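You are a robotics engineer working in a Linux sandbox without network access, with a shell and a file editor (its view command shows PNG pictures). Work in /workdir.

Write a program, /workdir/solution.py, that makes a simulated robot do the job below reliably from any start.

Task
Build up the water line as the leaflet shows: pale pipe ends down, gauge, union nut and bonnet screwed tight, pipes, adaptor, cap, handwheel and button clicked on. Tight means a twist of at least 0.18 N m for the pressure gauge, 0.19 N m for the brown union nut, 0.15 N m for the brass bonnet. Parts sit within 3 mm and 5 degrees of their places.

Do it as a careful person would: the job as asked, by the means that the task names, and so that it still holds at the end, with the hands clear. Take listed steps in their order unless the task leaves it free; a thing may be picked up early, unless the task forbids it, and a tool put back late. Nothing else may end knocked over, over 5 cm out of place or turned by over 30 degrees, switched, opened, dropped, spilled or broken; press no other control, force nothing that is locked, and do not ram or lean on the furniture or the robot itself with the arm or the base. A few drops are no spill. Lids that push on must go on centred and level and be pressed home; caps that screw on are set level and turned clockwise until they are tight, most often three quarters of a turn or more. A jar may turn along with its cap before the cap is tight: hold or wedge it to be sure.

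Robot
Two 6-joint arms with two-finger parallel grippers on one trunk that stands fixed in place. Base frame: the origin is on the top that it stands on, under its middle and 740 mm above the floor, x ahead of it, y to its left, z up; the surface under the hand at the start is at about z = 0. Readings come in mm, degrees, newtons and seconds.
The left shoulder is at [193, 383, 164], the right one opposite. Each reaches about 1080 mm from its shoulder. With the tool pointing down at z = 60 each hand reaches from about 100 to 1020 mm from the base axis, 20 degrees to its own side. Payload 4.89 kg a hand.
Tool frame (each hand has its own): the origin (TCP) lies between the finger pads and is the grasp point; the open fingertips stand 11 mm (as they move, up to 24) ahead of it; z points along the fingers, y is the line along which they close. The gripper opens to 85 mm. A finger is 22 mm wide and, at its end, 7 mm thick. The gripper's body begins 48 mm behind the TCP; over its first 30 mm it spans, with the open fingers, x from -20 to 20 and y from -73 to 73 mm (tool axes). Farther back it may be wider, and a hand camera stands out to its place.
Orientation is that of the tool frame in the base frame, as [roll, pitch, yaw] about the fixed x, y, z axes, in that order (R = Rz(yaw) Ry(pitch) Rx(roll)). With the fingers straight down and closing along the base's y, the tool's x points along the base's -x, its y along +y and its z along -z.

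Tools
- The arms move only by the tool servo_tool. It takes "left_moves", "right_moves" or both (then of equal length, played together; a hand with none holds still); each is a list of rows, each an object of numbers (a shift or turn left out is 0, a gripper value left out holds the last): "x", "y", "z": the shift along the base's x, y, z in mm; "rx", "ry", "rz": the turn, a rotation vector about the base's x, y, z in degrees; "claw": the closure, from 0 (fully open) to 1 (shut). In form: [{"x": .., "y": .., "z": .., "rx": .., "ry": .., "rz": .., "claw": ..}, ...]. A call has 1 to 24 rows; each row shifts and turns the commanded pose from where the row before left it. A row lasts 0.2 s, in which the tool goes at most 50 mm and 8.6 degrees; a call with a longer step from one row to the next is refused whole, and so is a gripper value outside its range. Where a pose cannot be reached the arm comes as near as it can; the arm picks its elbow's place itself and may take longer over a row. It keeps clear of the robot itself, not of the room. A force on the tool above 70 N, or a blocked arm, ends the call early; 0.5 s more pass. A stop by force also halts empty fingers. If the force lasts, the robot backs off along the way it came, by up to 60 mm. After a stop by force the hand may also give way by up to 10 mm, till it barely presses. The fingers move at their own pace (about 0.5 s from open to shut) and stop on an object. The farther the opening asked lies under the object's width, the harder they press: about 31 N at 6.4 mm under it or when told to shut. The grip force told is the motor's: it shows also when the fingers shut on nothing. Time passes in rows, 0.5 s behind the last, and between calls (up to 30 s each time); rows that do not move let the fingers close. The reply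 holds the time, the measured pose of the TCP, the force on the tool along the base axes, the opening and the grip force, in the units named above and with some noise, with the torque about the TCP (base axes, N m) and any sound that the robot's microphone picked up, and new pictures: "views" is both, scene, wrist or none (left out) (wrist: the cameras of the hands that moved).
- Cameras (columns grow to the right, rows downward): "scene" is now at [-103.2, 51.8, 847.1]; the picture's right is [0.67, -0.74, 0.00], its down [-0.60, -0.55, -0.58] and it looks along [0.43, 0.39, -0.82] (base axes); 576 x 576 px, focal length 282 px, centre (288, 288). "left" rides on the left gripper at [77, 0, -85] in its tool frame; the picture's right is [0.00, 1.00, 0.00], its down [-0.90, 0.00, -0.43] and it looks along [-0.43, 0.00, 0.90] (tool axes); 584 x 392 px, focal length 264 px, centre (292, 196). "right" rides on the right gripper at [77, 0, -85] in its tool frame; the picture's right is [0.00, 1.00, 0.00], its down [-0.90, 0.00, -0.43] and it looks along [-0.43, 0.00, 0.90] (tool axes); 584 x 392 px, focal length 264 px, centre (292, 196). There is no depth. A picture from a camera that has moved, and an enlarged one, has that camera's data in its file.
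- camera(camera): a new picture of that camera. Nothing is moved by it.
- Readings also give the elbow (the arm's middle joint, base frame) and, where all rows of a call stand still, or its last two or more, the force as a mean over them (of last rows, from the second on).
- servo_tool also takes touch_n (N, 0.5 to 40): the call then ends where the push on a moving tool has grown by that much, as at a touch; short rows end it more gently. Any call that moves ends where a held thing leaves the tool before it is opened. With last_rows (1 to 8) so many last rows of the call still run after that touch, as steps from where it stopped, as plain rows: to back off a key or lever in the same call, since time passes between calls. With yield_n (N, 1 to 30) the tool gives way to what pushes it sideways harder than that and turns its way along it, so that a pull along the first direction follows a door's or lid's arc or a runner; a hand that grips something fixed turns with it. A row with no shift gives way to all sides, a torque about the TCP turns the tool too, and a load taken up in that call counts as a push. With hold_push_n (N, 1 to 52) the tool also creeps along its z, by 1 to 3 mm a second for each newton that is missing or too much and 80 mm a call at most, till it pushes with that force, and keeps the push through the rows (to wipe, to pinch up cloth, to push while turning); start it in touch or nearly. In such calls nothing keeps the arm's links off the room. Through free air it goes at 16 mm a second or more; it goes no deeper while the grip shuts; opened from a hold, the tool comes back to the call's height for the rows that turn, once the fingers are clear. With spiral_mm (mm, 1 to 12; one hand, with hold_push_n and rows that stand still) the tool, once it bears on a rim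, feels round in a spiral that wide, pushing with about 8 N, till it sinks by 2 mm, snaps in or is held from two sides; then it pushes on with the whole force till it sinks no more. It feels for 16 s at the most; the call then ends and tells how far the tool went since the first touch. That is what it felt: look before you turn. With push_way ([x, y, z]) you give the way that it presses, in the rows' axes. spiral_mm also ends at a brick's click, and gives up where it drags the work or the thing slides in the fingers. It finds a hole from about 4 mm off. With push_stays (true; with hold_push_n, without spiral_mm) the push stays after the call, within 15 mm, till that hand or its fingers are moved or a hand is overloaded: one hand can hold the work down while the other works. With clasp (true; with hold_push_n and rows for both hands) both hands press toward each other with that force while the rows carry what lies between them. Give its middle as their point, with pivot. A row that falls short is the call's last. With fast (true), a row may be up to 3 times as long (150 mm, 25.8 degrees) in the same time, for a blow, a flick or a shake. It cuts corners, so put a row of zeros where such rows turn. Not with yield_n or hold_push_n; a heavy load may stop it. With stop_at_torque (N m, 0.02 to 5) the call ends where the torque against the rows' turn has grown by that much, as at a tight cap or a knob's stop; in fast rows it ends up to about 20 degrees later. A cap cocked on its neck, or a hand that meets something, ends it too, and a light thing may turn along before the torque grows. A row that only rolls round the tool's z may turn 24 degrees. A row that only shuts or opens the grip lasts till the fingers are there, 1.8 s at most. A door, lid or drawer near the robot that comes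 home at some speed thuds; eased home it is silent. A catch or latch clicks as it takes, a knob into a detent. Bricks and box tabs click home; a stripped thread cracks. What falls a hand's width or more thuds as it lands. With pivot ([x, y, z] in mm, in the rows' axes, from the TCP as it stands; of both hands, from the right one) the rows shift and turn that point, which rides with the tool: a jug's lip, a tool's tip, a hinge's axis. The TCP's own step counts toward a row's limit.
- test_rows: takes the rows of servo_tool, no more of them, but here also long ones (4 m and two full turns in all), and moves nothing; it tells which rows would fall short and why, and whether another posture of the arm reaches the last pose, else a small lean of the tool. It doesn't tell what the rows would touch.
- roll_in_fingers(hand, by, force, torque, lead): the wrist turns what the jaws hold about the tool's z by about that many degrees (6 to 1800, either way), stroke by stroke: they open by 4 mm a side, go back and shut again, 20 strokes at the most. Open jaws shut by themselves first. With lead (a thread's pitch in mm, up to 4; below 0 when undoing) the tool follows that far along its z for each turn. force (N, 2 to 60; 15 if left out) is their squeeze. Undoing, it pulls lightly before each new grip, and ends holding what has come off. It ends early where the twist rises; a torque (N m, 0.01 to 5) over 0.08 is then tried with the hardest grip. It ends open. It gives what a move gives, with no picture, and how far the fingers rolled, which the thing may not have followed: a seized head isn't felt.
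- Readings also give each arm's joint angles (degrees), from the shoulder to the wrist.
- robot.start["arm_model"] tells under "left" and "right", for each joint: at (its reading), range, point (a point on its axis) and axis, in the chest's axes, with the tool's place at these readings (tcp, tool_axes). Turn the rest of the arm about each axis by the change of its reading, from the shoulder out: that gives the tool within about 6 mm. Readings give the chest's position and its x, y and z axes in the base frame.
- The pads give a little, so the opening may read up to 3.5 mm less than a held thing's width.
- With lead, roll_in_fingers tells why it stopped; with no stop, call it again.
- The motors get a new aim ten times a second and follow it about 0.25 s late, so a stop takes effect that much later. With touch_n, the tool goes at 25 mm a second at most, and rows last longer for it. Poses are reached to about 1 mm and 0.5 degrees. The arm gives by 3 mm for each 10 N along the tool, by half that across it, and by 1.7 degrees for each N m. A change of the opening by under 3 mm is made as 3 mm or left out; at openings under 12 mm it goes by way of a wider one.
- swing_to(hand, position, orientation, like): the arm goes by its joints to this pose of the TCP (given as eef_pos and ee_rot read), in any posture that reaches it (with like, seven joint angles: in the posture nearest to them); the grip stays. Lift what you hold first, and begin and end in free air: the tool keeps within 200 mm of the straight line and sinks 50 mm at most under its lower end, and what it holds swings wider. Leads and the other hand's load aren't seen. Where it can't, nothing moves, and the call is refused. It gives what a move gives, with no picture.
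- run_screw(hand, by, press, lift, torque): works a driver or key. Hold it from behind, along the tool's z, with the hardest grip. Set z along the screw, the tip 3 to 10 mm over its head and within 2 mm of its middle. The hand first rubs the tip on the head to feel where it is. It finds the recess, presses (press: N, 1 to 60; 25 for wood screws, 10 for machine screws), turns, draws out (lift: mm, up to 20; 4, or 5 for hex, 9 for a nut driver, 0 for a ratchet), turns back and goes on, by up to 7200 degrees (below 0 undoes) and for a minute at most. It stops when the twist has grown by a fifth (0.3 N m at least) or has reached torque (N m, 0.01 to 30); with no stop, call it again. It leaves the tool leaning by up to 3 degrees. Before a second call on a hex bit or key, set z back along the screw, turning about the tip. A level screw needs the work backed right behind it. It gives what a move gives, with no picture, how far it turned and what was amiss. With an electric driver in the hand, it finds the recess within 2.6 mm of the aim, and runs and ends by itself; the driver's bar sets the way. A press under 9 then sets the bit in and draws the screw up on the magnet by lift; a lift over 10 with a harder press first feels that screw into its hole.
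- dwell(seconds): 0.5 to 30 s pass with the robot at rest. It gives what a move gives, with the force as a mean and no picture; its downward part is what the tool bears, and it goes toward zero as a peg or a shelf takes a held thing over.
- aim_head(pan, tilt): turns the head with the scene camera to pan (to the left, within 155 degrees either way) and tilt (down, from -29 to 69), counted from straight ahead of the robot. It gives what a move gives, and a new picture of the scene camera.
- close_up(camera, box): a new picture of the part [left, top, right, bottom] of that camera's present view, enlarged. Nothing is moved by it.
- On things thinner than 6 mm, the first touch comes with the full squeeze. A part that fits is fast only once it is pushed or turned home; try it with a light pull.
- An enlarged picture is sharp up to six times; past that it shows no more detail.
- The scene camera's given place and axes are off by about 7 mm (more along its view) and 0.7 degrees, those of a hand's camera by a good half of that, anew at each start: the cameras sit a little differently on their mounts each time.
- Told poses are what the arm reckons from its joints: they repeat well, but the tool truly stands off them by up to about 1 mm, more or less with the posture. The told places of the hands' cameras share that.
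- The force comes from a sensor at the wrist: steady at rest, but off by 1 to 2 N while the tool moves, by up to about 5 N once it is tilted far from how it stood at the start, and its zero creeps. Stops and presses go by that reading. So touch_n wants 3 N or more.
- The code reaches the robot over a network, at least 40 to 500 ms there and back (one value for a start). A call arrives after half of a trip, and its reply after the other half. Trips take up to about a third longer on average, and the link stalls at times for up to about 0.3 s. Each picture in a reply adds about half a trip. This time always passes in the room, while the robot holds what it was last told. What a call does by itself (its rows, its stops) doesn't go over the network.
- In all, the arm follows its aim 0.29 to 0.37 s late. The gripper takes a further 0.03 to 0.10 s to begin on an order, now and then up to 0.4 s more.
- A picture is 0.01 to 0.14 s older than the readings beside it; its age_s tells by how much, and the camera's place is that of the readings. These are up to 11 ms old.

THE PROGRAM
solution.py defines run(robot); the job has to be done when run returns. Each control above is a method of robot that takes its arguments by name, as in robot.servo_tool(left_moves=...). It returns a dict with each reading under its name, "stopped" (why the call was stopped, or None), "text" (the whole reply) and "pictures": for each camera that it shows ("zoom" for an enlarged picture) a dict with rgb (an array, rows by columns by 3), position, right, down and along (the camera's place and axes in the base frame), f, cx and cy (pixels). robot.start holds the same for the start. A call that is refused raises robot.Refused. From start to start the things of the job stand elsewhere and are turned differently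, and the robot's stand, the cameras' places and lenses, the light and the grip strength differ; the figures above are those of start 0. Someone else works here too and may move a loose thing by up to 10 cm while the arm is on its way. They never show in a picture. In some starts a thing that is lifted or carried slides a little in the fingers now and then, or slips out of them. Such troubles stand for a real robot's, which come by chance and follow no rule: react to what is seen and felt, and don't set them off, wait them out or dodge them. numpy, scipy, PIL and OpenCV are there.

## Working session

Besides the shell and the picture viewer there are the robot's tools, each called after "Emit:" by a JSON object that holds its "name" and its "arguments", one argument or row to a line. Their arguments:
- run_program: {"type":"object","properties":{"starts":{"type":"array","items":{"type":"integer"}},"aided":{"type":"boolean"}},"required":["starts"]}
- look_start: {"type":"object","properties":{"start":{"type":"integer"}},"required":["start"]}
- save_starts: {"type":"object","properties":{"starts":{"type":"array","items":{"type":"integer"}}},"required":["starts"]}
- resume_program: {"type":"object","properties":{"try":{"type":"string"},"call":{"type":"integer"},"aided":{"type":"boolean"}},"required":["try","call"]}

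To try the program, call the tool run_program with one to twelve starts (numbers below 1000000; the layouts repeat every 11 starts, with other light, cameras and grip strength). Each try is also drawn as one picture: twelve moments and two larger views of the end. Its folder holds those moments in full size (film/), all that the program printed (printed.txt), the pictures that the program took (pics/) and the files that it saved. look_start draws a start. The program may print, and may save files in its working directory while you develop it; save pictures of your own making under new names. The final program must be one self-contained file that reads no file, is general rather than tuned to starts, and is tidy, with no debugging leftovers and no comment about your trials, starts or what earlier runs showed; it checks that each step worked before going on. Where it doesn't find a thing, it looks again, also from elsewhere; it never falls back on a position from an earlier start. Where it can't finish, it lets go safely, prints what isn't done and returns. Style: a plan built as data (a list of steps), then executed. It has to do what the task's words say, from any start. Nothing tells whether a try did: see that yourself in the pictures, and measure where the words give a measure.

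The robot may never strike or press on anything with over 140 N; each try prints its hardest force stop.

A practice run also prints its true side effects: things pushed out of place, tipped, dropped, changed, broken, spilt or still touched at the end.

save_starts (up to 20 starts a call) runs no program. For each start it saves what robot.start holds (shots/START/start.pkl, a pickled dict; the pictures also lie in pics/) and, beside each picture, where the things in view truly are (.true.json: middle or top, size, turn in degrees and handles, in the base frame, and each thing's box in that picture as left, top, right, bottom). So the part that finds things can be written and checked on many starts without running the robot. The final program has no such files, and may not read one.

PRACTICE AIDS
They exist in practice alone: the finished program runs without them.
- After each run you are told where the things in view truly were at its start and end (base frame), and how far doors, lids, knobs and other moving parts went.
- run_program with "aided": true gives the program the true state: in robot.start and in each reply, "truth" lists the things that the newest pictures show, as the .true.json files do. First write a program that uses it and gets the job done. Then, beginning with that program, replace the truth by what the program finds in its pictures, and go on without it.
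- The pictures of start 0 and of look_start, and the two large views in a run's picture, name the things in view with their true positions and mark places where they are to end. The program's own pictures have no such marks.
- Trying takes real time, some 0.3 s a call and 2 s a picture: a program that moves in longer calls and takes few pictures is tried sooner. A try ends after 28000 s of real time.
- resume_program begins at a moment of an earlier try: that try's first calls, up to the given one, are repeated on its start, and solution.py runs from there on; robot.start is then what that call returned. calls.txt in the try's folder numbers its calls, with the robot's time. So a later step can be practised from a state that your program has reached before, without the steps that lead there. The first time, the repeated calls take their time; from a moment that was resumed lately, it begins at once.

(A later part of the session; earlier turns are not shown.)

```bash
cd /workdir; cat src/50_view.py src/60_plan.py
```

```text
# ---------------------------------------------------------------- pictures

def behind_fingers(tool, opening, eye, points):
    """Which points the fingers and their links hide from the eye, or nearly."""
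    half, tip = opening / 2, fingertips(opening)
    eye, points = apply(invert(tool), eye), apply(invert(tool), points)
    hidden = np.zeros(len(points), bool)
    for box in ([(-12, half - 1, tip - 45), (12, half + 14, tip + 1)],
                [(-21, half - 6, -90), (21, half + 36, tip - 38)], [(-24, -1, -90), (24, 45, -46)]):
        for side in (1, -1):
            with np.errstate(divide="ignore", invalid="ignore"):
                cuts = (np.array(box)[:, None] * [1, side, 1] - eye) / (points - eye)
            enter, leave = cuts.min(0).max(1), cuts.max(0).min(1)
            hidden |= (enter < leave) & (enter < 1)
    return hidden


class Lens:
    """A hand camera's pose and optics, with the fingers that stand in front of it."""

    def __init__(self, frame, focal, centre, size, tool, opening):
        self.frame, self.focal, self.centre, self.size = frame, focal, centre, size
        self.tool, self.opening = tool, opening

    @property
    def eye(self):
        return self.frame[:3, 3]

    def project(self, points):
        local = (points - self.eye) @ self.frame[:3, :3]
        return self.centre + self.focal * local[..., :2] / np.maximum(local[..., 2:], 1)

    def rays(self, pixels):
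        return unit(np.c_[(pixels - self.centre) / self.focal, np.ones(len(pixels))]) @ self.frame[:3, :3].T

    def scale(self, points):
        """Pixels to the millimetre at these points."""
        return self.focal / np.maximum((points - self.eye) @ self.frame[:3, 2], 1)

    def within(self, pixels):
        return ((pixels > 2) & (pixels < self.size - 3)).all(-1)

    def sees(self, points):
        return self.within(self.project(points)) & ~behind_fingers(self.tool, self.opening, self.eye, points)


class View(Lens):
    """A picture of a hand camera."""

    def __init__(self, picture, mount, tool, opening):
        axes = Rotation.from_matrix(np.column_stack([picture["right"], picture["down"], picture["along"]]))
        self.told = pose(picture["position"], axes.as_rotvec(degrees=True))
        self.rgb, self.widened, self.fits = picture["rgb"], {}, None
        centre = np.array([picture["cx"], picture["cy"]]) - 0.5
        super().__init__(self.told @ mount, picture["f"], centre, np.array(self.rgb.shape[1::-1]), tool, opening)

    @cached_property
    def smooth(self):
        return cv2.GaussianBlur(self.rgb.astype(np.float32), (0, 0), 0.9)

    @property
    def colours(self):
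        red, green, blue = np.moveaxis(np.log(self.smooth + 4), -1, 0)
        return np.stack([red - green, blue - green, (red + green + blue) / 3], -1)

    def find_tone(self, points):
        """The middling hue at these points."""
        return np.median(self.sample(self.colours, self.project(points[self.sees(points)])[:, None])[:, 0, :2], 0)

    def paint(self, tone):
        """Works out how well each pixel fits each material (0 to 255), given the bench's hue."""
        colours = self.colours
        off = norm(colours[::3, ::3, :2] - tone)
        colours -= np.median(colours[::3, ::3][off <= max(0.05, np.percentile(off, 5))], 0)
        chances = np.zeros((len(MATERIALS), *colours.shape[:2]), np.float32)
        for name, mean, spread in COLOURS:
            offset, layer = (colours - np.float32(mean)) / np.float32(spread), chances[MATERIALS.index(name)]
            np.maximum(layer, float(np.prod(spread)) ** -0.5 / (1 + np.einsum("ijk,ijk->ij", offset, offset) / 5) ** 2, layer)
        rays = self.rays(lattice(*[np.arange(0, side, 4) for side in self.size[::-1]])[:, ::-1])
        free = np.uint8(self.sees(self.eye + 300 * rays) & (rays[:, 2] < -0.3)).reshape(-1, self.size[0] // 4)
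        free[-1] = free[:, -1] = 0
        self.fits = np.uint8(255.5 * cv2.resize(free, self.size.tolist()) * chances / np.maximum(chances.max(0), 3))

    def pick(self, layers, layer, pixels):
        """Values from 0 to 1 out of a stack of byte images."""
        column, row = (np.clip(pixels[..., k] + 0.5, 0, int(self.size[k]) - 1).astype(np.int32) for k in (0, 1))
        return layers.ravel().take((layer * self.size[1] + row) * self.size[0] + column) / np.float32(255)

    def likeness(self, shape, frames, tolerance):
        """How well colours and edges agree with a shape on the bench, in each of these poses (0 to 1)."""
        areas, materials, edges, directions = shape.look(frames, self.eye, self.project)
        fits = self.pick(self.fits, np.maximum(materials, 0), areas)
        spilt = np.max([self.pick(self.fits, material, areas) for material in shape.main], 0) * (1 - fits)
        clear = self.edge_at(edges, directions, tolerance * self.focal / self.eye[2]).mean(1)
        return np.mean(fits, 1, where=materials > 0) * (1 - np.mean(spilt, 1, where=materials == 0)) * clear

    def project_plane(self, image, height):
        """An image of this view as it falls on the bench's cells at some height."""
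        optics = np.array([[self.focal, 0, self.centre[0]], [0, self.focal, self.centre[1]], [0, 0, 1]])
        corner = np.r_[Bench.ORIGIN + Bench.CELL / 2, height] - self.eye
        cells = np.column_stack([[0, Bench.CELL, 0], [Bench.CELL, 0, 0], corner])
        return cv2.warpPerspective(image, optics @ self.frame[:3, :3].T @ cells, Bench.SIZE[::-1],
                                   flags=cv2.WARP_INVERSE_MAP | cv2.INTER_NEAREST)

    @cached_property
    def relief(self):
        """For each of eight directions, how clearly an edge runs across it at each pixel (0 to 1)."""
        dx, dy = (cv2.Sobel(self.smooth, cv2.CV_32F, *order) / 8 for order in ((1, 0), (0, 1)))
        slopes = np.stack([norm(dx * float(np.cos(a)) + dy * float(np.sin(a))) for a in np.arange(8) * np.pi / 8])
        steepest = slopes.max(0)
        return np.uint8((slopes > 0.9 * steepest) * (255 * steepest ** 2 / (steepest ** 2 + 12)))

    def edge_at(self, pixels, directions, reach):
        """How clearly an edge runs in these directions, within some pixels of these."""
        size = 2 * int(reach) + 1
        if size not in self.widened:
            self.widened = dict(list(self.widened.items())[-1:])
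            self.widened[size] = np.stack([cv2.dilate(layer, np.ones((size, size))) for layer in self.relief])
        layer = np.rint(np.arctan2(-directions[..., 0], directions[..., 1]) * 8 / np.pi).astype(int) % 8
        return self.pick(self.widened[size], layer, pixels)

    def merit(self, points, directions, shifts, tolerance):
        """How well these edges lie on the picture's edges, within a tolerance, after each of the shifts."""
        ways = self.project(points + directions) - self.project(points)
        clear = self.edge_at(self.project(points + shifts[:, None]), ways, tolerance * self.scale(points.mean(0)))
        return np.average(clear, 1, norm(directions))

    @staticmethod
    def sample(image, pixels):
        pixels = pixels.astype(np.float32)
        return cv2.remap(image, pixels[..., 0], pixels[..., 1], cv2.INTER_LINEAR, borderMode=cv2.BORDER_REPLICATE)

    def across(self, points, directions):
        """Where edges should lie in the picture, and their normals there."""
        pixels = self.project(points)
        way = unit(self.project(points + 0.05 * directions) - pixels)
        return pixels, np.c_[way[:, 1], -way[:, 0]]

    def match(self, points, directions, distance):
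        """The strongest nearby edge for each model point: its pixel, its normal and a weight (0 for none)."""
        pixels, normals = self.across(points, directions)
        reach = max(2, int(distance * self.scale(points.mean(0)) + 0.5))
        line = pixels[:, None] + np.arange(-reach - 2, reach + 3)[:, None] * normals[:, None]
        beside = 1.5 * np.c_[-normals[:, 1], normals[:, 0]][:, None]
        colours = sum(self.sample(self.smooth, line + side * beside) for side in (-1, 0, 1)) / 3
        contrast = norm(colours[:, 2:] - colours[:, :-2]) / 2
        steps, middle = np.arange(-reach, reach + 1), contrast[:, 1:-1]
        peaks = middle * (middle >= contrast[:, :-2]) * (middle >= contrast[:, 2:]) * np.exp(-(steps / reach) ** 2)
        best = peaks.argmax(1)
        before, peak, after = (contrast[np.arange(len(points)), best + k] for k in range(3))
        offset = steps[best] + np.clip(0.5 * (before - after) / np.minimum(before - 2 * peak + after, -1e-6), -1, 1)
        found = pixels + offset[:, None] * normals
        return found, normals, norm(directions) * (peaks.max(1) > 1.2) * self.within(found) * peak / (peak + 4)

    def misfit(self, points, found, normals, weights):
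        """Weighted distances, in mm at the points, between model points and their matched edges."""
        return dot(self.project(points) - found, normals) * weights / self.scale(points)


def visible_edges(model, frame, view, others=()):
    """The model's edges, in its own frame, that neither the fingers nor the other (shape, pose) pairs hide."""
    points, directions = model.edges(apply(invert(frame), view.eye))
    seen = view.sees(apply(frame, points))
    for shape, other in others:
        seen &= ~shape.hides(apply(invert(other), view.eye), apply(invert(other) @ frame, points))
    return points[seen], directions[seen]


def steps(reach, step):
    """A lattice about zero, out to the reach along each axis."""
    return lattice(*[np.arange(-int(far / step), int(far / step) + 1) * step for far in reach])


def locate(model, views, guess, spread, reach, axes=np.eye(4), others=(), tolerance=0.5):
    """Lays a model's edges on those in the views; gives its pose and the share of its edges that were found.

    The model is shifted along the axes and turned about its middle: spread tells how far each of these six
    values may well lie from the guess (0: not at all), and reach how far they are searched.
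    """
    spread, pivot = np.array(spread, float), pose(apply(guess, model.middle) - axes[:3, 3]) @ axes
    free, nominal = spread > 0, invert(pivot) @ guess

    def place(values):
        return pivot @ pose(values[:3], values[3:]) @ nominal

    def oddness(values):
        return 0.012 * np.log1p((values[..., free] / spread[free]) ** 2).sum(-1)

    def search(turn):
        frame, shifts = place(np.r_[0, 0, 0, turn]), steps(reach[:3], 1.7 * tolerance)
        values = np.c_[shifts, np.tile(turn, (len(shifts), 1))]
        merits = -oddness(values)
        for view in views:
            edges = placed(frame, [half[::2] for half in visible_edges(model, frame, view, others)])
            if len(edges[0]) >= 6:
                merits += view.merit(*edges, shifts @ axes[:3, :3].T, tolerance) / len(views)
        return merits.max(), values[merits.argmax()]

    def refine(values):
        for distance in (2.6 * tolerance, 2 * tolerance, 0.7, 0.6):
            frame = place(values)
            seen = [(view, visible_edges(model, frame, view, others)) for view in views]
            seen = [(view, edges, view.match(*placed(frame, edges), distance))
                    for view, edges in seen if len(edges[0]) >= 12]
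            if not seen:
                return values, 0.0

            def misfits(trial):
                values[free] = trial
                moved = place(values)
                return np.concatenate([view.misfit(apply(moved, edges[0]), *match) for view, edges, match in seen])

            def residuals(trial):
                misfit = misfits(trial)
                softened = misfit / (1 + (3 * misfit / distance) ** 2) ** 0.25
                return np.r_[25 * softened * np.sqrt(len(seen) / len(misfit)), trial / spread[free]]

            left = misfits(least_squares(residuals, values[free], x_scale=spread[free], max_nfev=10).x)
        found = np.abs(left) < 0.4 * np.concatenate([match[2] for _, _, match in seen])
        return values, np.average(found, weights=np.concatenate([norm(edges[1]) for _, edges, _ in seen]))

    turns = steps(reach[3:], np.degrees(2.5 * tolerance / model.reach))
    starts = sorted(map(search, turns), key=lambda start: -start[0])[:3]
    values, support = max((refine(values) for _, values in starts), key=lambda end: end[1] - oddness(end[0]))
    return place(values), float(support)


# ---------------------------------------------------------------- keeping clear

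class Bench:
    """What stands on the bench: a height map of the fixed things, and the poses of the parts."""

    CELL = 2.0
    SIZE = (480, 1100)
    ORIGIN = np.array([-150.0, -1100.0])
    TALLEST = 280

    def __init__(self, bases):
        self.bases = bases
        self.level = 0.0
        self.manifold = None
        self.others = np.full(self.SIZE, self.TALLEST, np.int16)      # heights of all that is no part of the job
        self.places = {}
        self.fitted = []
        self.idle = np.empty((0, 4))      # balls that fill the arm which stands still

    @cached_property
    def cells(self):
        """The middle of each cell."""
        return (lattice(*map(np.arange, self.SIZE)).reshape(*self.SIZE, 2) + 0.5) * self.CELL + self.ORIGIN

    def index(self, points):
        cells = np.clip((points[..., :2] - self.ORIGIN) / self.CELL, 0, np.array(self.SIZE) - 1).astype(int)
        return cells[..., 0], cells[..., 1]

    def port(self, port):
        return self.manifold @ port.frame

    def on_board(self, places, margin=0):
        return (np.abs((places - self.manifold[:2, 3]) @ self.manifold[:2, :2]) < np.add(BOARD[:2], margin)).all(-1)

    def ground(self, places):
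        """The points of the bench's top, or of the board's, at these places."""
        return np.c_[places, self.level + BOARD[2] * self.on_board(places)]

    def built(self):
        """The cells under the manifold's board and under the arms' bases."""
        return np.any([self.on_board(self.cells, 4)] + [norm(self.cells - base[:2]) < 88 for base in self.bases], 0)

    def solids(self, but):
        """The ports and the fitted parts, each as (shape, pose), but for one."""
        return [(port.shape, self.port(port)) for port in PORTS if port is not but] \
            + [(part.shape, self.places[part]) for part in self.fitted if part is not but]

    def covered(self, margin):
        """The cells under the parts, or within a margin of them."""
        cells = np.zeros(self.SIZE, np.uint8)
        for part, frame in self.places.items():
            cv2.fillConvexPoly(cells, cv2.convexHull(np.column_stack(self.index(apply(frame, part.skin))[::-1])), 1)
        return cv2.dilate(cells, disc_kernel(margin)) > 0

    def heights(self, without=()):
        heights = self.others.copy()
        solids = [apply(frame, part.skin) for part, frame in self.places.items() if part not in without]
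        if self.manifold is not None:
            solids += [apply(self.port(port), disc(port.outer) + port.middle) for port in PORTS]
            solids += [apply(self.manifold, lattice(np.arange(-w, w + 1), np.arange(-l, l + 1), [h]))
                       for w, l, h in (BOARD, RUN)]
        for points in solids:
            np.maximum.at(heights, self.index(points), np.rint(points[:, 2] - self.level).astype(np.int16))
        return heights


@cache
def disc(radius):
    points = lattice(*[np.linspace(-radius, radius, int(1.4 * radius) + 2)] * 2, [0])
    return points[norm(points) <= radius]


def disc_kernel(radius):
    return cv2.getStructuringElement(cv2.MORPH_ELLIPSE, (2 * int(radius / Bench.CELL) + 1,) * 2)


class Planner:
    """Tells which postures are clear of the bench's things and of the robot itself, and finds ways between them."""

    WIDEST = 44
    OVERHEAD = (700, 570)      # the room that is farther ahead and higher than this is not seen, and not entered
    DRAWN_IN = (-8, 86, 78, 90)      # the four middle joints with the hand high up, near the shoulder
    EFFORT = np.array([1.5, 1.5, 1.0, 0.8, 0.8, 0.5])

    def __init__(self, arm, bench, without=()):
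        self.arm, self.bench = arm, bench
        grown = [bench.heights(without)]
        for count in range(self.WIDEST):
            form = cv2.MORPH_CROSS if count % 2 else cv2.MORPH_RECT
            grown.append(cv2.dilate(grown[-1], cv2.getStructuringElement(form, (3, 3))))
        self.grown = np.stack(grown)

    def top(self, points, radius):
        """The greatest height within a radius of each point."""
        steps = np.minimum(np.rint(np.asarray(radius) / self.bench.CELL), self.WIDEST).astype(int)
        return self.grown[(steps, *self.bench.index(points))] + self.bench.level

    def _balls_clear(self, centres, radii):
        above = [centres[..., 2] - depth * radii > self.top(centres, width * radii)
                 for width, depth in ((0.5, 1), (0.85, 0.87), (1, 0.53))]
        return np.all(above + [norm(np.maximum(self.OVERHEAD - centres[..., ::2], 0)) > radii], (0, 2))

    def clear(self, joints, opening, margin, load=None, under=0.7):
        """Which rows of joint values keep this margin; fingers and load keep only 'under' to what lies below."""
        result = np.isfinite(joints[:, 0])
        result[result] = self.arm.self_gap(joints[result], opening) > min(margin, 6) - 4
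        if result.any():
            frames, hand = self.arm.tool(joints[result]), hand_balls(opening)
            tips = pad_points(opening) if load is None else np.r_[pad_points(opening), load]
            tips, centres = apply_all(frames, tips), apply_all(frames, hand[:, :3])
            result[result] = (tips[..., 2] - under > self.top(tips, margin)).all(1) \
                & self._balls_clear(centres, hand[:, 3] + margin) \
                & self._balls_clear(self.arm.link_balls(joints[result]), np.array(Arm.LINK + margin))
            result[result] = gaps(self.arm.body(joints[result], opening), self.bench.idle) > margin
        return result

    def in_sight(self, eyes, joints, target, nearest):
        """Which camera places see a target past the things farther than 'nearest' from it, and past the arm."""
        line = target + np.linspace(0, 1, 40)[:, None] * (eyes[:, None] - target)
        hidden = (line[..., 2] < self.top(line, 6)) & (norm((line - target)[..., :2]) > nearest)
        return ~(hidden | self.arm.covers(joints, line)).any(1)

    def rate(self, stops, opening, start=None):
        """The cost of each series of tool poses (first axis: the series): infinite unless all of it is clear."""
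        count, length = stops.shape[:2]
        joints = self.arm.joints(stops.reshape(-1, 4, 4)).reshape(count, length, 6)
        passing = np.abs(np.diff(joints, axis=1)).max((1, 2), initial=0) < 60
        cost = np.full(count, np.inf)
        for margin, price in ((2, 60), (4, 25), (8, 8), (14, 0)):
            for stop in range(length):
                passing[passing] = self.clear(joints[passing, stop], opening, margin)
            cost[passing] = price
        cost += np.maximum(0, np.abs(np.abs(joints[..., 4]) - 90).max(1) - 45)
        if start is not None:
            cost += 0.03 * np.abs(joints[:, -1] - start) @ self.EFFORT
        return np.nan_to_num(cost, nan=np.inf, posinf=np.inf)

    def between(self, start, end):
        """Joint values along the direct way, close enough to be checked and to be sent as rows."""
        tcp = self.arm.tool(np.linspace(start, end, 5))[:, :3, 3]
        count = max(np.abs(end - start).max() / 3, norm(np.diff(tcp, axis=0)).sum() / 12)
        return np.linspace(start, end, int(count) + 2)[1:]

    def way(self, start, goal, opening, load=None):
        """Joint values along a clear way, or None. It leads by raised and halfway poses where it has to."""
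        ends = self.arm.tool(np.array([start, goal]))
        stops = [pose((0, 0, rise)) @ end for end in ends for rise in (30, 70, 120, 190)]
        stops += [end @ along(-back) for end in ends for back in (50, 110)]
        drawn_in = np.linspace(start, goal, 3)
        drawn_in[:, 1:5] = self.DRAWN_IN
        nodes = np.r_[[start, goal], self.arm.joints(stops), drawn_in]
        random = np.random.default_rng(0)
        for margin, extra in ((16, 6), (8, 20), (4, 40), (2, 60)):
            blend = start + random.uniform(0, 1, (extra, 1)) * (goal - start)
            frames = self.arm.tool(blend)
            frames[:, :3, 3] += random.uniform([-40, -90, 20], [160, 90, 220], (extra, 3))
            nodes = np.r_[nodes, self.arm.joints(frames)]
            nodes = nodes[np.isfinite(nodes[:, 0])]
            way = self._search(nodes, opening, load, margin)
            if way is not None:
                return way
        return None

    def _search(self, nodes, opening, load, margin):
        """The cheapest chain of direct ways from the first node to the second."""
        tcp = self.arm.tool(nodes)[:, :3, 3]
        usable = self.clear(nodes, opening, margin, load, margin)
        usable[1] = True
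        lengths = norm((nodes[:, None] - nodes) * self.EFFORT) + 0.2 * norm(tcp[:, None] - tcp)
        queue, reached = [(0.0, 0.0, 0, 0)], {}
        while queue:
            _, cost, node, parent = heapq.heappop(queue)
            if node in reached:
                continue
            piece = self.between(nodes[parent], nodes[node]) if node else np.empty((0, 6))
            if node and not self._piece_clear(piece, tcp[:2], opening, load, margin):
                continue
            reached[node] = np.r_[reached.get(parent, piece), piece]
            if node == 1:
                return reached[node]
            for other in np.flatnonzero(usable):
                total = cost + lengths[node, other] + 3
                heapq.heappush(queue, (total + lengths[other, 1], total, other, node))
        return None

    def _piece_clear(self, piece, ends, opening, load, margin):
        """The margin holds along the way; close to the two ends, which are given, a small one does."""
        tight = piece[~self.clear(piece, opening, margin, load, margin)]
        near = norm(self.arm.tool(tight)[:, None, :3, 3] - ends).min(1) < 45
        return near.all() and self.clear(tight, opening, 1.5, load).all()
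```

```bash
cd /workdir; cat src/62_chart.py src/65_grip.py src/70_hand.py
```

```text
# ---------------------------------------------------------------- charting the bench

def climb(rate, row, step):
    """The best site near a row of x, y, z and heading, with its rating."""
    for share in (1, 0.6, 0.3):
        rows = row + lattice([-1, 0, 1], [-1, 0, 1], [0], [-1, 0, 1] if step[3] else [0]) * step * share
        ratings = rate(sites(rows))
        row = rows[ratings.argmax()]
    return float(ratings.max()), row


def likely_rests(rate, shape, spots, count):
    """For each way that a shape can rest, its best few poses near the spots, best first: (rating, pose)."""
    found = []
    for rest in shape.rests if len(spots) else ():
        resting, turn = shape.resting(rest), 30 * (0 < rest < 180)
        headings = np.arange(0, 360, turn or 360)
        rows = np.c_[np.repeat(spots, len(headings), 0), np.tile(headings, len(spots))]
        frames = sites(rows) @ resting
        ratings = np.concatenate([rate(shape, some, 3) for some in np.array_split(frames, len(rows) // 500 + 1)])
        for _ in range(count):
            best = ratings.argmax()
            ratings[norm(frames[:, :3, 3] - frames[best, :3, 3]) < 0.7 * shape.reach] = -1
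            rating, row = climb(lambda frames: rate(shape, frames @ resting, 1.5), rows[best],
                                np.array([2.5, 2.5, 0, 0.3 * turn]))
            found.append((rating, sites([row])[0] @ resting))
    return sorted(found, key=lambda candidate: -candidate[0])


def find_manifold(view):
    """The manifold's likeliest pose in a view, by the colours of its board, its run and its valve: (rating, pose)."""
    sides, lengthwise = np.array([-1, 1]), np.linspace(-125, 125, 9)
    marks = [("wood", lattice(30 * sides, lengthwise, [BOARD[2]])),
             ("brown", lattice([-4, 4], [-22, 0, 22, 72, 95, 118], [48])),
             ("brass", lattice([-6, 0, 6], [-112, -95, -78], [48])),
             ("bench", np.r_[lattice(56 * sides, lengthwise, [0]), lattice([-25, 25], 156 * sides, [0])])]

    def rate(frames):
        return np.prod([0.05 + view.pick(view.fits, MATERIALS.index(name), view.project(apply_all(frames, points))).mean(1)
                        for name, points in marks], 0)

    rows = lattice(np.arange(150, 650, 12), view.eye[1] + np.arange(-480, 480, 12), [0], np.arange(0, 360, 12))
    likely = rows[np.argsort(-rate(sites(rows)))[:8]]
    rating, row = max((climb(rate, row, np.array([6, 6, 0, 5])) for row in likely), key=lambda end: end[0])
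    return rating, sites([row])[0]


def opened(mask, radius):
    return cv2.morphologyEx(mask, cv2.MORPH_OPEN, disc_kernel(radius))


def overlap(part, frame, other, other_frame):
    """Whether one of two parts has its middle over the other."""
    axes = [apply(pose, [[0, 0, 0], [0.01, 0, shape.height]])[:, :2] for shape, pose in ((part.shape, frame), (other.shape, other_frame))]
    return segment_distance(axes[0].mean(0), *axes[1]) < other.shape.radius \
        or segment_distance(axes[1].mean(0), *axes[0]) < part.shape.radius


class Chart:
    """Reads from views of the bench where the parts rest and how tall all else is."""

    LEVELS = (3, 7, 12, 18, 25, 33, 42, 52, 64, 78, 94, 112, 134, 160, 190, 230, Bench.TALLEST)

    def __init__(self, bench, views):
        self.bench, self.views = bench, views
        bare = [cv2.erode(np.uint8(view.fits[0] == 255), np.ones((3, 3))) for view in views]
        self.solid = [np.all([view.project_plane(mask, bench.level + level) == 0 for view, mask in zip(views, bare)], 0)
                      for level in self.LEVELS]
        self.taken = self.solid[0] & ~bench.built()
        low = np.uint8((self.solid[1] | self.solid[2]) & ~bench.built())
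        small = opened(low - opened(low, 36), 2)
        self.loose = cv2.morphologyEx(small, cv2.MORPH_CLOSE, disc_kernel(20)) > 0

    def others(self, known):
        """The heights of what rises from the cells that no view shows bare, the known cells left out."""
        footprint = cv2.dilate(opened(np.uint8(self.taken & ~known), 2), disc_kernel(4)) * ~known
        heights, rising = np.zeros(Bench.SIZE, np.int16), footprint
        for solid, above in zip(self.solid, self.LEVELS[1:]):
            rising = cv2.dilate(rising, disc_kernel(4)) * footprint * solid
            heights[rising > 0] = above
        return heights

    def rate(self, shape, frames, tolerance):
        """A shape's likeness in the views that show it best, lessened where the bench round it isn't bare."""
        ratings = np.sort([view.likeness(shape, frames, tolerance) for view in self.views], 0)
        points, materials = shape.look(frames, 1e6 * UP, lambda points: points[:, :2])[:2]
        crowding = np.mean(self.taken[self.bench.index(points)], 1, where=materials == 0)
        return np.array([0.25, 0.35, 0.4]) @ ratings[-3:] * (1 - 0.6 * crowding)

    def spots(self, shape):
        """Places on the small things of the bench where some view shows much of a shape's colours."""
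        layers = [view.project_plane(view.fits[shape.main].max(0), self.bench.level + 12) for view in self.views]
        hints = np.sort(layers, 0)[-2] * (self.solid[1] | self.solid[2])
        likely = self.loose & (cv2.GaussianBlur(hints, (0, 0), 0.4 * shape.reach / Bench.CELL) > 40)
        stride = int(np.clip(shape.reach / 8 + 0.5, 2, 4))
        return self.bench.ground(self.bench.cells[::stride, ::stride][likely[::stride, ::stride]])

    def find(self, parts, doubts):
        """Gives each part the place that suits it best, and no two the same; doubts are (part, pose) found wrong."""
        offers = [(rating * 0.6 ** sum(part is doubted and overlap(part, frame, part, other) for doubted, other in doubts),
                   part, frame) for part in parts 
                  for rating, frame in likely_rests(self.rate, part.shape, self.spots(part.shape), 5)]
        places = {}
        for rating, part, frame in sorted(offers, key=lambda offer: -offer[0]):
            if rating > 0.2 and part not in places and not any(overlap(part, frame, *other) for other in places.items()):
                places[part] = frame
        return places
# ---------------------------------------------------------------- grips

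PLAY = 12           # how much wider than a part the jaws open
STANDOFF = 75       # from how far the hand looks at a part before it goes in to grip
STEEPEST = 66       # the greatest slant of the tool


@dataclass(frozen=True, eq=False)
class Grip:
    frame: np.ndarray      # the tool's pose in the part's frame
    width: float
    cost: float = 0.0


def fitting_grip(part):
    """The grip from straight above, in which a part is fitted."""
    width = part.bands[0][2]
    return Grip(along(part.tips + fingertips(width)) @ FINGERS_DOWN, width)


@cache
def slanted_grips(part):
    """The sound ways to hold a part across its axis, at any slant to it; long contact near its middle is best."""
    grips, skin = [], part.shape.skin(3)
    for rank, (low, high, width) in enumerate(part.bands):
        tip = fingertips(width)
        line = lattice([0], [0], np.arange(low, high + 0.1, 0.5))
        stations = np.r_[low - 6, np.linspace(low, high, min(7, int((high - low) / 4) + 2)), high + 3, high + 6]
        for angle, station, depth in lattice(np.arange(-180, 180, 7.5), stations, [2, 5, 9, 14]):
            frame = along(station) @ FINGERS_DOWN @ pitch(angle) @ along(depth - tip)
            contact, body = apply(invert(frame), line), apply(invert(frame), skin)
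            held = line[(np.abs(contact[:, 0]) < 9.5) & (contact[:, 2] < tip - 2) & (contact[:, 2] > tip - 30), 2]
            in_the_way = (np.abs(body[:, 1]) > width / 2 + 0.6) & (np.abs(body[:, 0]) < 12.5) & (body[:, 2] < tip + 1)
            if len(held) < min(10, len(line) - 2) or in_the_way.any() or body[:, 2].min() < -42:
                continue
            overhang = abs(np.clip(part.shape.weight, held[0], held[-1]) - part.shape.weight)
            grips.append(Grip(frame, width, 1.5 * max(0, 18 - np.ptp(held)) + overhang + 30 / depth + 8 * rank))
    return sorted(grips, key=lambda grip: grip.cost)


def above_bench(tool, grip):
    """Whether the hand, in this pose and grip, keeps off a bare top at height zero."""
    return slant(tool) < STEEPEST and lowest_of_hand(tool, grip.width) > 3


@cache
def standing(part, rest):
    """How a part that rests at this lean is stood up with one grip, or None.

    Gives the least lean at which it can be let go and falls upright, and a grip in the frame of Shape.resting.
    """
    shape = part.shape
    resting = shape.resting(rest)
    grips = [Grip(spin(turn) @ grip.frame, grip.width, grip.cost) for grip in slanted_grips(part) for turn in (0, 180)]
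    grips = [grip for grip in grips if above_bench(resting @ grip.frame, grip)]
    for release in range(0, int(np.argmax(shape.settles > 0)) - 10, 15):
        released = shape.resting(release)
        sound = [grip for grip in grips if above_bench(released @ grip.frame, grip)]
        if sound:
            return release, min(sound, key=lambda grip: grip.cost + 0.3 * slant(resting @ grip.frame))
    return None


# ---------------------------------------------------------------- the hand

def stitch(upper, lower):
    """One picture of two, with their exposures evened out along the seam."""
    gain = np.median((upper[-1] + 1.0) / (lower[0] + 1.0)) ** 0.5
    return np.vstack([upper / gain, lower * gain]).astype(np.float32)


class Hand:
    """Moves one hand and takes its pictures."""

    def __init__(self, robot, side):
        self.robot, self.side = robot, side
        self.arm = Arm(side, robot.start)
        self.reading = robot.start
        self.aim = self.pose        # the commanded pose, which the hand stands off while it presses
        self.mount = np.eye(4)      # how the camera truly sits, from where it is told to
        self.snaps = 0              # in how many moves a snap was heard
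        self.tone = None            # the bench's hue in this camera
        self.first = self._view(robot.start["pictures"][side])

    def read(self, name):
        return np.array(self.reading[f"{self.side}_{name}"], float)

    @property
    def pose(self):
        turn = Rotation.from_euler("xyz", self.read("ee_rot"), degrees=True)
        return pose(self.read("eef_pos"), turn.as_rotvec(degrees=True))

    @property
    def joints(self):
        return np.delete(self.read("joint angles"), 2)

    @property
    def opening(self):
        return float(self.read("width"))

    def servo(self, rows, **options):
        """Sends rows (shift and turn) and tells whether the call was stopped early."""
        moves = [row if isinstance(row, dict) else dict(zip(("x", "y", "z", "rx", "ry", "rz"), map(float, row)))
                 for row in rows]
        self.reading = self._call("servo_tool", **{f"{self.side}_moves": moves}, **options)
        self.snaps += any(line.startswith("heard") and "snap" in line for line in self.reading["text"].splitlines())
        stopped, short = self.reading["stopped"] or "", "out of reach" in self.reading["text"]
        if stopped or short or "hold_push_n" in options:
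            self.aim = self.pose
        else:
            for row in rows:
                if not isinstance(row, dict):
                    self.aim = pose(self.aim[:3, 3] + row[:3], row[3:]) @ pose(-self.aim[:3, 3]) @ self.aim
        if short or (stopped and "asked" not in stopped and "spiral_mm" not in options):
            raise Trouble(stopped or "the arm fell short of its way")
        return bool(stopped)

    def follow(self, frames, step=45.0, rest=0, **options):
        """Goes through these poses, at most 'step' a row, and rests for some rows; tells whether it was stopped."""
        rows, last = [], self.aim
        for frame in frames:
            change = difference(last, frame)
            count = int(max(norm(change[:3]) / step, norm(change[3:]) / 8.4)) + 1
            rows += [change / count] * count
            last = frame
        rows += [np.zeros(6)] * rest
        return any(self.servo(rows[first:first + 24], **options) for first in range(0, len(rows), 24))

    def travel(self, way, step=45.0):
        """Follows a planned way, with as few rows as keep to it."""
        frames, kept, last = self.arm.tool(way), [], self.aim
        for frame, following in zip(frames, frames[1:]):
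            change = difference(last, following)
            if norm(change[:3]) > step or norm(change[3:]) > 8.3:
                kept.append(frame)
                last = frame
        self.follow(kept + [frames[-1]], step, rest=2)
        miss = difference(self.pose, frames[-1])
        self.aim = self.pose
        if norm(miss[:3]) > 6 or norm(miss[3:]) > 3:
            raise Trouble("the arm fell short of its way")

    def settle(self, frame, step=45.0):
        """Goes to a pose in free air; the next move starts from where the hand truly came to rest."""
        self.follow([frame], step, rest=1)
        self.aim = self.pose
        if norm(difference(self.aim, frame)[:3]) > 4:
            raise Trouble("the arm fell short of its pose")

    def grip(self, opening):
        self.servo([{"claw": float(np.clip(1 - opening / 85, 0, 1))}])

    def holds(self, width):
        """Whether the fingers press on something about so wide."""
        return self.read("grasp_force") > 2 and 0.55 * width < self.opening < width + 5

    def press(self, depth, force):
        """Goes straight down, slowly, till it presses with a force; tells whether it came to that."""
        return self.follow([along(-depth) @ self.aim], 1.0, rest=1, touch_n=force)

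    def lens(self, tool):
        """The camera with the tool in this pose."""
        first = self.first
        return Lens(tool @ invert(first.tool) @ first.told @ self.mount, first.focal, first.centre, first.size,
                    tool, self.opening)

    def facing(self, eye, target, heading):
        """The tool's pose that turns the camera from a place toward a target, with the fingers to this heading."""
        ahead = unit(np.subtract(target, eye))
        right = unit(np.cross(spin(heading)[:3, 0], ahead))
        camera = pose(eye)
        camera[:3, :3] = np.column_stack([right, np.cross(ahead, right), ahead])
        return camera @ invert(self.lens(np.eye(4)).frame)

    def panorama(self):
        """The whole view at twice the sharpness, from four enlarged quarters."""
        width, height = self.first.size // 2
        tiles = [[self._zoom([x, y, x + width, y + height]) for x in (0, width)] for y in (0, height)]
        rows = [stitch(*(tile["rgb"].swapaxes(0, 1) for tile in row)).swapaxes(0, 1) for row in tiles]
        return self._view({**tiles[0][0], "rgb": np.uint8(np.minimum(stitch(*rows) + 0.5, 255))})

    def look(self, target=None, radius=None):
        """A picture: the whole view, or enlarged to hold a ball about a target."""
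        if target is None:
            return self._view(self._call("camera", camera=self.side)["pictures"][self.side])
        whole = self.lens(self.pose)
        ray = unit(target - whole.eye) @ whole.frame[:3, 2]
        half = np.clip(radius * whole.scale(target) / ray / whole.size[1], 1 / 12, 1 / 2) * whole.size
        centre = np.clip(whole.project(target), half, whole.size - half)
        return self._view(self._zoom(np.r_[centre - half, centre + half]))

    def _call(self, control, **arguments):
        try:
            return getattr(self.robot, control)(**arguments)
        except self.robot.Refused as refusal:
            raise Trouble(str(refusal)) from refusal

    def _zoom(self, box):
        return self._call("close_up", camera=self.side, box=np.rint(box).astype(int).tolist())["pictures"]["zoom"]

    def _view(self, picture):
        return View(picture, self.mount, self.pose, self.opening)
```

```bash
cd /workdir; cat src/75_scout.py src/80_carry.py
```

```text
# ---------------------------------------------------------------- looking and measuring

class Scout:
    """Finds things and measures them with the camera of the working hand, and moves the hands through free air."""

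    NARROW = 14      # the opening at which the fingers hide least
    HIGH = 450       # the camera's height over the bench in a survey

    def __init__(self, robot):
        self.hand, self.other = Hand(robot, "left"), Hand(robot, "right")
        self.bench = Bench([self.hand.arm.shoulder, self.other.arm.shoulder])
        self.doubts = []

    def change_hands(self):
        self.hand, self.other = self.other, self.hand
        self.bench.idle = self.other.arm.body([self.other.joints], self.other.opening)[0]

    def planner(self, without=()):
        return Planner(self.hand.arm, self.bench, without)

    def go(self, frame, load=None, opening=None):
        """Brings the hand to a pose by a clear way; the fingers go to an opening at the end where that is safer."""
        hand = self.hand
        if opening is not None and opening < hand.opening:
            hand.grip(opening)
        goal = hand.arm.joints([frame])[0]
        way = self.planner().way(hand.joints, goal, hand.opening, load) if np.isfinite(goal[0]) else None
        if way is None:
            raise Trouble("there is no clear way for the arm")
        hand.travel(way, 45 if load is None else 30)
        if opening is not None and opening > hand.opening + 1:
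            hand.grip(opening)

    def back_off(self):
        """Draws the empty hand back along its fingers till it is clear of everything."""
        hand = self.hand
        tools = hand.pose @ np.array([along(-back) for back in range(0, 100, 15)])
        joints = hand.arm.joints(tools)
        clear = self.planner().clear(joints, hand.opening, 6, under=30) | ~np.isfinite(np.roll(joints[:, 0], -1))
        if not clear[0]:
            hand.grip(hand.opening + 6)
            hand.follow([tools[clear.argmax() or -1]], 12, rest=1)

    def park(self):
        """Takes the hand high up and out to its own side."""
        base = self.hand.arm.shoulder
        self.go(pose((base[0] + 240, base[1] + 340 * np.sign(base[1]), Bench.TALLEST + 90)) @ FINGERS_DOWN)

    def visit(self, target, slope, distance, headings):
        """Turns the camera on a target, at a slope from straight down, along the first heading that is free."""
        hand, planner = self.hand, self.planner()
        eyes = np.array([apply(pose(target) @ spin(heading) @ pitch(-slope), distance * UP) for heading in headings])
        tools = np.array([hand.facing(eye, target, heading) for eye, heading in zip(eyes, headings)])
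        costs = planner.rate(tools[:, None], hand.opening) + 4 * np.arange(len(tools))
        costs[~planner.in_sight(eyes, hand.arm.joints(tools), target, 35) | (costs > 100)] = np.inf
        if np.isfinite(costs.min()):
            self.go(tools[costs.argmin()])
        return np.isfinite(costs.min())

    def begin(self):
        """Finds the manifold, takes the arm that stands before it as the working one, and charts the bench."""
        for hand in (self.hand, self.other):
            hand.settle(along(max(0, Bench.TALLEST + 70 - hand.pose[2, 3])) @ hand.pose)
            hand.grip(self.NARROW)
        for _ in range(2):
            self.change_hands()
            self.park()
        for ahead in (280, 280, 400, 400):
            below = self.hand.arm.shoulder * [1, 1, 0] + [ahead, 0, 0]
            self.go(self.hand.facing(below + (self.HIGH + 30) * UP, below, 0))
            view = self.hand.panorama()
            self.hand.tone = view.find_tone(below + lattice(np.arange(-180, 150, 8), np.arange(-300, 300, 8), [0]))
            view.paint(self.hand.tone)
            rating, guess = find_manifold(view)
            if rating > 0.25 and guess[1, 3] * below[1] > 0:
                break
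            self.park()
            self.change_hands()
        else:
            raise Trouble("the manifold is not to be seen")
        guess = locate(Rims, [view], guess, [10, 10, 5, 0, 0, 3], [16, 16, 6, 0, 0, 5], tolerance=1.3)[0]
        self.bench.manifold = along(-guess[2, 3]) @ guess
        views = [view] + self.survey(10)
        self.calibrate(views, 14)
        self.bench.others = Chart(self.bench, views).others(self.bench.built())
        self.calibrate(views + self.view_ports(), 4)
        self.chart(views)

    def survey(self, count, focus=None):
        """Views from high up that show each place round the manifold, and most of all a focus, from several sides."""
        hand, middle = self.hand, self.bench.manifold[:3, 3]
        hand.grip(self.NARROW)
        marks = lattice(np.arange(40, 641, 60), middle[1] + np.arange(-480, 481, 60), [10])
        weights = np.ones(len(marks)) if focus is None else 1 + 8 * np.exp(-(norm(marks - focus) / 90) ** 2)
        eyes = lattice(np.arange(140, 641, 100), middle[1] + np.arange(-500, 501, 100), [self.HIGH])
        tools = np.array([hand.facing(eye, (eye + lean_in * (middle - eye)) * [1, 1, 0], heading)
                          for eye in eyes for lean_in in (0, 0.4) for heading in range(0, 360, 45)])
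        tools = tools[self.planner().rate(tools[:, None], hand.opening) < 15]
        joints, lenses = hand.arm.joints(tools), [hand.lens(tool) for tool in tools]
        sights = np.array([lens.eye - marks for lens in lenses])
        lines = marks + np.linspace(0.1, 0.9, 7)[:, None, None] * sights[:, None]
        hidden = hand.arm.covers(joints, lines.reshape(len(tools), -1, 3)).reshape(lines.shape[:3]).any(1)
        worth = np.array([lens.sees(marks) for lens in lenses]) * ~hidden * (self.HIGH / norm(sights)) ** 3
        chosen = []
        for _ in range(count):
            chosen.append((worth @ weights).argmax())
            alike = np.minimum(1, norm(unit(sights) - unit(sights[chosen[-1]])) / 0.6)
            worth = worth * (1 - np.minimum(1, 1.5 * worth[chosen[-1]] ** 0.25) * (1 - 0.7 * alike))
        views = []
        while chosen:
            nearest = min(chosen, key=lambda index: np.abs(joints[index] - hand.joints) @ Planner.EFFORT)
            chosen.remove(nearest)
            self.go(tools[nearest])
            views.append(hand.panorama())
            views[-1].paint(hand.tone)
        return views

    def view_ports(self):
        """Close views of the ports' rims from several sides."""
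        views = []
        for heading, slope, distance in ((0, 10, 260), (90, 40, 200), (150, 10, 230), (-90, 40, 200),
                                         (-150, 20, 200), (0, 5, 170)):
            if self.visit(apply(self.bench.manifold, Port.middle), slope, distance, heading + np.array([0, 15, -15, 30, -30])):
                views += [self.hand.look(apply(self.bench.port(port), port.middle), 34) for port in PORTS]
        return views

    def calibrate(self, views, error):
        """Works out how the camera sits and where the manifold stands, from views of its rims that may be so far off."""
        hand, bench = self.hand, self.bench
        mount, manifold, values = hand.mount, bench.manifold, np.zeros(10)

        def adopt(values):
            hand.mount, bench.manifold = mount @ pose(values[:3], values[3:6]), manifold @ pose(values[6:9], values[9] * UP)
            bench.level = bench.manifold[2, 3]
            for view in views:
                view.frame = view.told @ hand.mount

        def residuals(values):
            adopt(values)
            misfits = [view.misfit(apply(bench.manifold, points), *match) for view, points, match in seen]
            return np.concatenate(misfits + [values[:3] / 5, 2 * values[3:6], [bench.level]])

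        for reach, distance in ((error, 1.5), (4, 1.5), (0, 1), (0, 0.6), (0, 0.6)):
            seen = []
            for view in views:
                edges, found = visible_edges(Rims, bench.manifold, view), bench.manifold
                if len(edges[0]) > 50:
                    if reach:
                        found = locate(Rims, [view], found, [20, 20, 0, 0, 0, 0], [reach, reach, 0, 0, 0, 0],
                                       view.frame, tolerance=0.8)[0]
                    seen.append((view, edges[0], view.match(*placed(found, edges), distance)))
            fit = least_squares(residuals, values, loss="soft_l1", f_scale=distance / 3)
            values = fit.x
            adopt(values)
        if np.median(np.abs(fit.fun)) > 0.4:
            raise Trouble("the manifold's ports can't be made out")

    def chart(self, views):
        """Reads anew where the loose parts rest and how tall all else is."""
        bench = self.bench
        chart = Chart(bench, views)
        bench.places = {part: bench.places[part] for part in bench.fitted}
        bench.places |= chart.find([part for part in PARTS if part not in bench.fitted], self.doubts)
        bench.others = chart.others(bench.built() | bench.covered(6))

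    def measure(self, part):
        """Measures a part from close by, near where the chart has it, and corrects the chart."""
        bench, shape, charted = self.bench, part.shape, self.bench.places[part]
        middle = apply(charted, shape.middle)
        view = self.hand.look(middle, shape.reach + 16)
        if middle[2] > bench.level + 52:
            frame, support = locate(shape, [view], charted, [1, 1, 2, 2, 2, 0], [3, 3, 0, 0, 0, 0], others=bench.solids(part))
        else:
            view.paint(self.hand.tone)
            spots = middle[:2] + steps([12, 12], 3)
            likely = likely_rests(view.likeness, shape, np.c_[spots, np.full(len(spots), bench.ground([middle[:2]])[0, 2])], 1)
            fits = []
            for rating, guess in likely:
                if rating >= 0.6 * likely[0][0]:
                    lies = 0 < round(lean(guess)) < 180
                    frame, support = locate(shape, [view], guess, [5, 5, 0, 0, 0, 8 * lies], [3, 3, 0, 0, 0, 5 * lies])
                    fits.append((support + rating + 0.06 * (abs(lean(frame) - lean(charted)) < 10), rating, frame, support))
            _, rating, frame, support = max(fits, key=lambda fit: fit[0])
            support *= rating > 0.2
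        if support < 0.5:
            self.doubts.append((part, charted))
            raise Trouble(f"the {part.name} is not where it was")
        bench.places[part] = spun_like(frame, charted) if abs(frame[2, 2]) > 0.9 else frame

    def in_hand(self, part, held):
        """How a part truly sits in the fingers, in which it may have slid or swung from where it was gripped."""
        hand, shape, tool = self.hand, part.shape, self.hand.pose
        view = hand.look(apply(tool @ held, shape.middle), shape.reach + 12)
        squashed = tool @ np.diag([1, hand.opening / part.bands[0][2] if part.soft else 1, 1, 1])
        centred, sideways = pose((0, -apply(held, shape.middle)[1], 0)) @ held, abs(tool[2, 0])
        frame, support = locate(shape, [view], squashed @ centred, [0.5 + 2.5 * sideways, 0.4, 3, 0.3, 0.7, 0.3],
                                [6 + 8 * sideways, 1, 14, 0, 25, 0], tool)
        if support < 0.45:
            raise Trouble(f"the {part.name} can't be made out in the fingers")
        frame = invert(squashed) @ frame
        return pose(frame[:3, 3], Rotation.from_matrix(frame[:3, :3]).as_rotvec(degrees=True))

    def receiver(self, guide, held):
        """Where the top of a port or of a fitted part truly stands, seen past a held (shape, pose)."""
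        bench = self.bench
        model, frame = (guide, bench.port(guide)) if guide in PORTS else (guide.shape, bench.places[guide])
        view = self.hand.look(apply(frame, guide.shape.height * UP), 28)
        found, support = locate(model, [view], frame, [1, 1, 0, 0, 0, 0], [3, 3, 0, 0, 0, 0], others=[held] + bench.solids(guide))
        return (found if support > 0.5 else frame)[:2, 3]

    def on_line(self, part, guess, doubt, headings=(90, -90, 120, -120, 60, -60, 0, 30, -30, 150, -150)):
        """A part's pose on the line, from two sides, and the share of its edges found; doubt is in mm and degrees."""
        middle, views = apply(guess, part.shape.middle), []
        for slope, headings in ((30, (0, 30, -30, 60, -60, 150, -150)), (60, headings)):
            if self.visit(middle, slope, 190, headings):
                views.append(self.hand.look(middle, part.shape.reach + 6 + doubt))
        if not views:
            raise Trouble(f"the {part.name} can't be looked at")
        return locate(part.shape, views, guess, [1, 1, 4, 2, 2, 0], [2, 2, doubt, doubt, doubt, 0], others=self.bench.solids(part))
# ---------------------------------------------------------------- taking and carrying

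class Porter:
    """Takes parts off the bench, carries them and stands them up."""

    def __init__(self, scout):
        self.scout, self.bench = scout, scout.bench
        self.part = self.grip = self.held = None      # what is in the fingers, and its pose in the tool frame

    @property
    def hand(self):
        return self.scout.hand

    @property
    def frame(self):
        """The pose of the held part."""
        return self.hand.pose @ self.held

    def takes(self, part, grips, turns=None):
        """The clear ways to take a part where it rests, cheapest first: (cost, grip, turn about the part's axis)."""
        frame, planner = self.bench.places[part], self.scout.planner([part])
        turns = np.arange(0, 360, 15 if abs(frame[2, 2]) > 0.9 else 180) if turns is None else turns
        turned = frame @ np.array([spin(turn) for turn in turns])
        backs = np.array([along(-back) for back in (0, 15, 40, STANDOFF)])
        found = []
        for width in {grip.width for grip in grips}:
            options = [(grip, turn, tool) for grip in grips if grip.width == width
                       for turn, tool in zip(turns, turned @ grip.frame) if slant(tool) < STEEPEST]
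            if options:
                tools = np.array([tool for _, _, tool in options])[:, None]
                stops = np.concatenate([along(12) @ tools, tools @ backs], 1)
                costs = planner.rate(stops, width + PLAY, self.hand.joints)
                found += [(cost + grip.cost, grip, turn) for cost, (grip, turn, _) in zip(costs, options)]
        return sorted((take for take in found if np.isfinite(take[0])), key=lambda take: take[0])

    def take(self, part, grip, turn):
        """Looks at the part from close by and grips it; doesn't if that look shows that the grip won't do."""
        hand, places = self.hand, self.bench.places
        planned = places[part] @ spin(turn) @ grip.frame
        self.scout.go(planned @ along(-STANDOFF), opening=grip.width + PLAY)
        self.scout.measure(part)
        tool = places[part] @ spin(turn) @ grip.frame
        if norm(difference(planned, tool)[3:]) > 15 or not self.takes(part, [grip], [turn]):
            return False
        hand.settle(tool @ along(10 - STANDOFF))
        if hand.follow([tool], 5, rest=1, touch_n=7):
            raise Trouble(f"the fingers met something at the {part.name}")
        hand.grip(grip.width - part.squeeze)
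        if not hand.holds(grip.width):
            raise Trouble(f"the fingers missed the {part.name}")
        self.part, self.grip, self.held = part, grip, invert(hand.pose) @ places.pop(part) @ spin(turn)
        return True

    def lift(self):
        """Lifts what is held straight up, as far as is clear."""
        hand, rises = self.hand, np.arange(10, 61, 10)
        tools = np.array([along(rise) @ hand.aim for rise in rises])
        clear = self.scout.planner().clear(hand.arm.joints(tools), hand.opening, 2)
        hand.follow([tools[0]], 4)
        hand.settle(tools[max(0, np.cumprod(clear).sum() - 1)], 12)

    def carry(self, targets, rises):
        """Brings the part over the best of these poses of it; the hand must be clear at each rise over that pose."""
        def rate(targets):
            stops = np.array([along(rise) for rise in rises]) @ (targets @ invert(self.held))[:, None]
            costs = self.scout.planner().rate(stops, self.grip.width + PLAY, self.hand.joints)
            if not np.isfinite(costs.min()):
                raise Trouble(f"there is no room for the hand with the {self.part.name}")
            return targets[costs.argmin()]

        self.lift()
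        for _ in range(3):
            target, expected = rate(targets), self.held
            self.scout.go(along(rises[-1]) @ target @ invert(self.held), apply(self.held, self.part.shape.skin(6)))
            self.held = self.scout.in_hand(self.part, self.held)
            change = difference(expected, self.held)
            if norm(change[:3]) < 4 and norm(change[3:]) < 3:
                return target
        raise Trouble(f"the {self.part.name} doesn't stay put in the fingers")

    def let_go(self):
        """Opens the fingers and draws them back."""
        self.bench.places[self.part] = self.frame
        self.hand.grip(self.grip.width + PLAY)
        self.part = None
        self.hand.follow([self.hand.aim @ along(-50)], 12, rest=1)

    def set_down(self, target):
        """Lowers the held part to a pose on the bench, till it touches, and lets go."""
        hand, part = self.hand, self.part
        hand.settle(along(25) @ target @ invert(self.held), 15)
        hand.follow([along(4) @ target @ invert(self.held)], 4, touch_n=4) or hand.press(10, 3)
        if self.frame[2, 3] > target[2, 3] + 5:
            raise Trouble(f"the {part.name} met something over its spot")
        self.let_go()
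        heading = np.degrees(np.arctan2(target[1, 2], target[0, 2]))
        site = sites([[*apply(target, part.shape.middle)[:2], self.bench.level, heading]])[0]
        self.bench.places[part] = site @ part.shape.resting(part.shape.settles[round(lean(target))])

    def put_away(self):
        """Lays what is held on a free spot, however it sits in the fingers."""
        hand, part = self.hand, self.part
        self.lift()
        load, start = apply(self.held, part.shape.skin(6)), hand.pose
        lowest = min(lowest_of_hand(start, self.grip.width + PLAY), apply(start, load)[:, 2].min())
        shifts = [[*spot, self.bench.level - lowest, heading]
                  for spot in self.free_spots(part, start[:2, 3]) for heading in range(0, 360, 30)]
        tools = sites(np.reshape(shifts, (-1, 4))) @ pose(-start[:3, 3] * [1, 1, 0]) @ start
        stops = np.stack([along(4) @ tools, tools @ along(-50), along(50) @ tools], 1)
        costs = self.scout.planner().rate(stops, self.grip.width + PLAY, hand.joints)
        if not np.isfinite(costs).any():
            raise Trouble(f"there is no spot for the {part.name}")
        self.scout.go(stops[costs.argmin(), -1], load)
        hand.follow([along(-10) @ tools[costs.argmin()]], 3, touch_n=3)
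        self.let_go()

    def free_spots(self, part, near):
        """Some places for a part near another, apart from each other, with room around them and in easy reach."""
        planner = self.scout.planner([part])
        spots = self.bench.cells[::5, ::5].reshape(-1, 2)
        offset = spots - self.hand.arm.shoulder[:2]
        spots = spots[(norm(offset) > 280) & (norm(offset) < 520) & (offset[:, 0] > 120)]
        room = sum(planner.top(spots, radius) < self.bench.level + 3 for radius in (40, 50, 60, 72))
        cost = np.where(room > 0, norm(spots - near) - 50 * room, np.inf)
        chosen = []
        while len(chosen) < 6 and np.isfinite(cost.min()):
            chosen.append(spots[cost.argmin()])
            cost[norm(spots - chosen[-1]) < 70] = np.inf
        return chosen

    def plan_standing(self, part):
        """A grip, and poses on free spots to which it brings the part: upright, or else a step on the way there."""
        shape, now = part.shape, part.shape.settles[round(lean(self.bench.places[part]))]
        takes, spots = self.takes(part, slanted_grips(part)), self.free_spots(part, self.bench.places[part][:2, 3])
        stands = sites(np.reshape([[*spot, self.bench.level, heading] for spot in spots for heading in range(0, 360, 30)], (-1, 4)))
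        planner = self.scout.planner([part])

        def rate(tools, grip):
            stops = np.stack([tools, tools @ along(-35), tools @ along(-STANDOFF), along(30) @ tools], 1)
            return planner.rate(stops, grip.width + PLAY)

        options = [(standing(part, now)[0], None)] if standing(part, now) else []
        options += [(rest, standing(part, rest)[1]) for rest in shape.rests if 0 < rest <= now and standing(part, rest)]
        for leaning, later in options + [(now, None)]:
            resting, plans = shape.resting(leaning), []
            onward = rate(stands @ resting @ later.frame, later) if later else 0
            fitting = ((cost, grip, turn, resting @ spin(side)) for cost, grip, turn in takes
                       for side in ((0, 180) if leaning else (0,))
                       if above_bench(resting @ spin(side) @ grip.frame, grip))
            for cost, grip, turn, stood in islice(fitting, 25):
                costs = rate(stands @ stood @ grip.frame, grip) + onward
                if np.isfinite(costs).any():
                    plans.append((cost + costs.min(), grip, turn, stands[costs < costs.min() + 30] @ stood))
            if plans:
                return min(plans, key=lambda plan: plan[0])[1:]
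        raise Trouble(f"the {part.name} can't be gripped where it lies")

    def fetch(self, part):
        """Takes a part in its fitting grip; where it can't be, it is first stood up on a free spot."""
        for _ in range(8):
            takes = self.takes(part, [fitting_grip(part)]) if lean(self.bench.places[part]) < 20 else []
            if takes and self.take(part, *takes[0][1:]):
                return
            if not takes:
                grip, turn, targets = self.plan_standing(part)
                if self.take(part, grip, turn):
                    self.set_down(self.carry(targets, (1, 40)))
        raise Trouble(f"the {part.name} can't be stood up")
```

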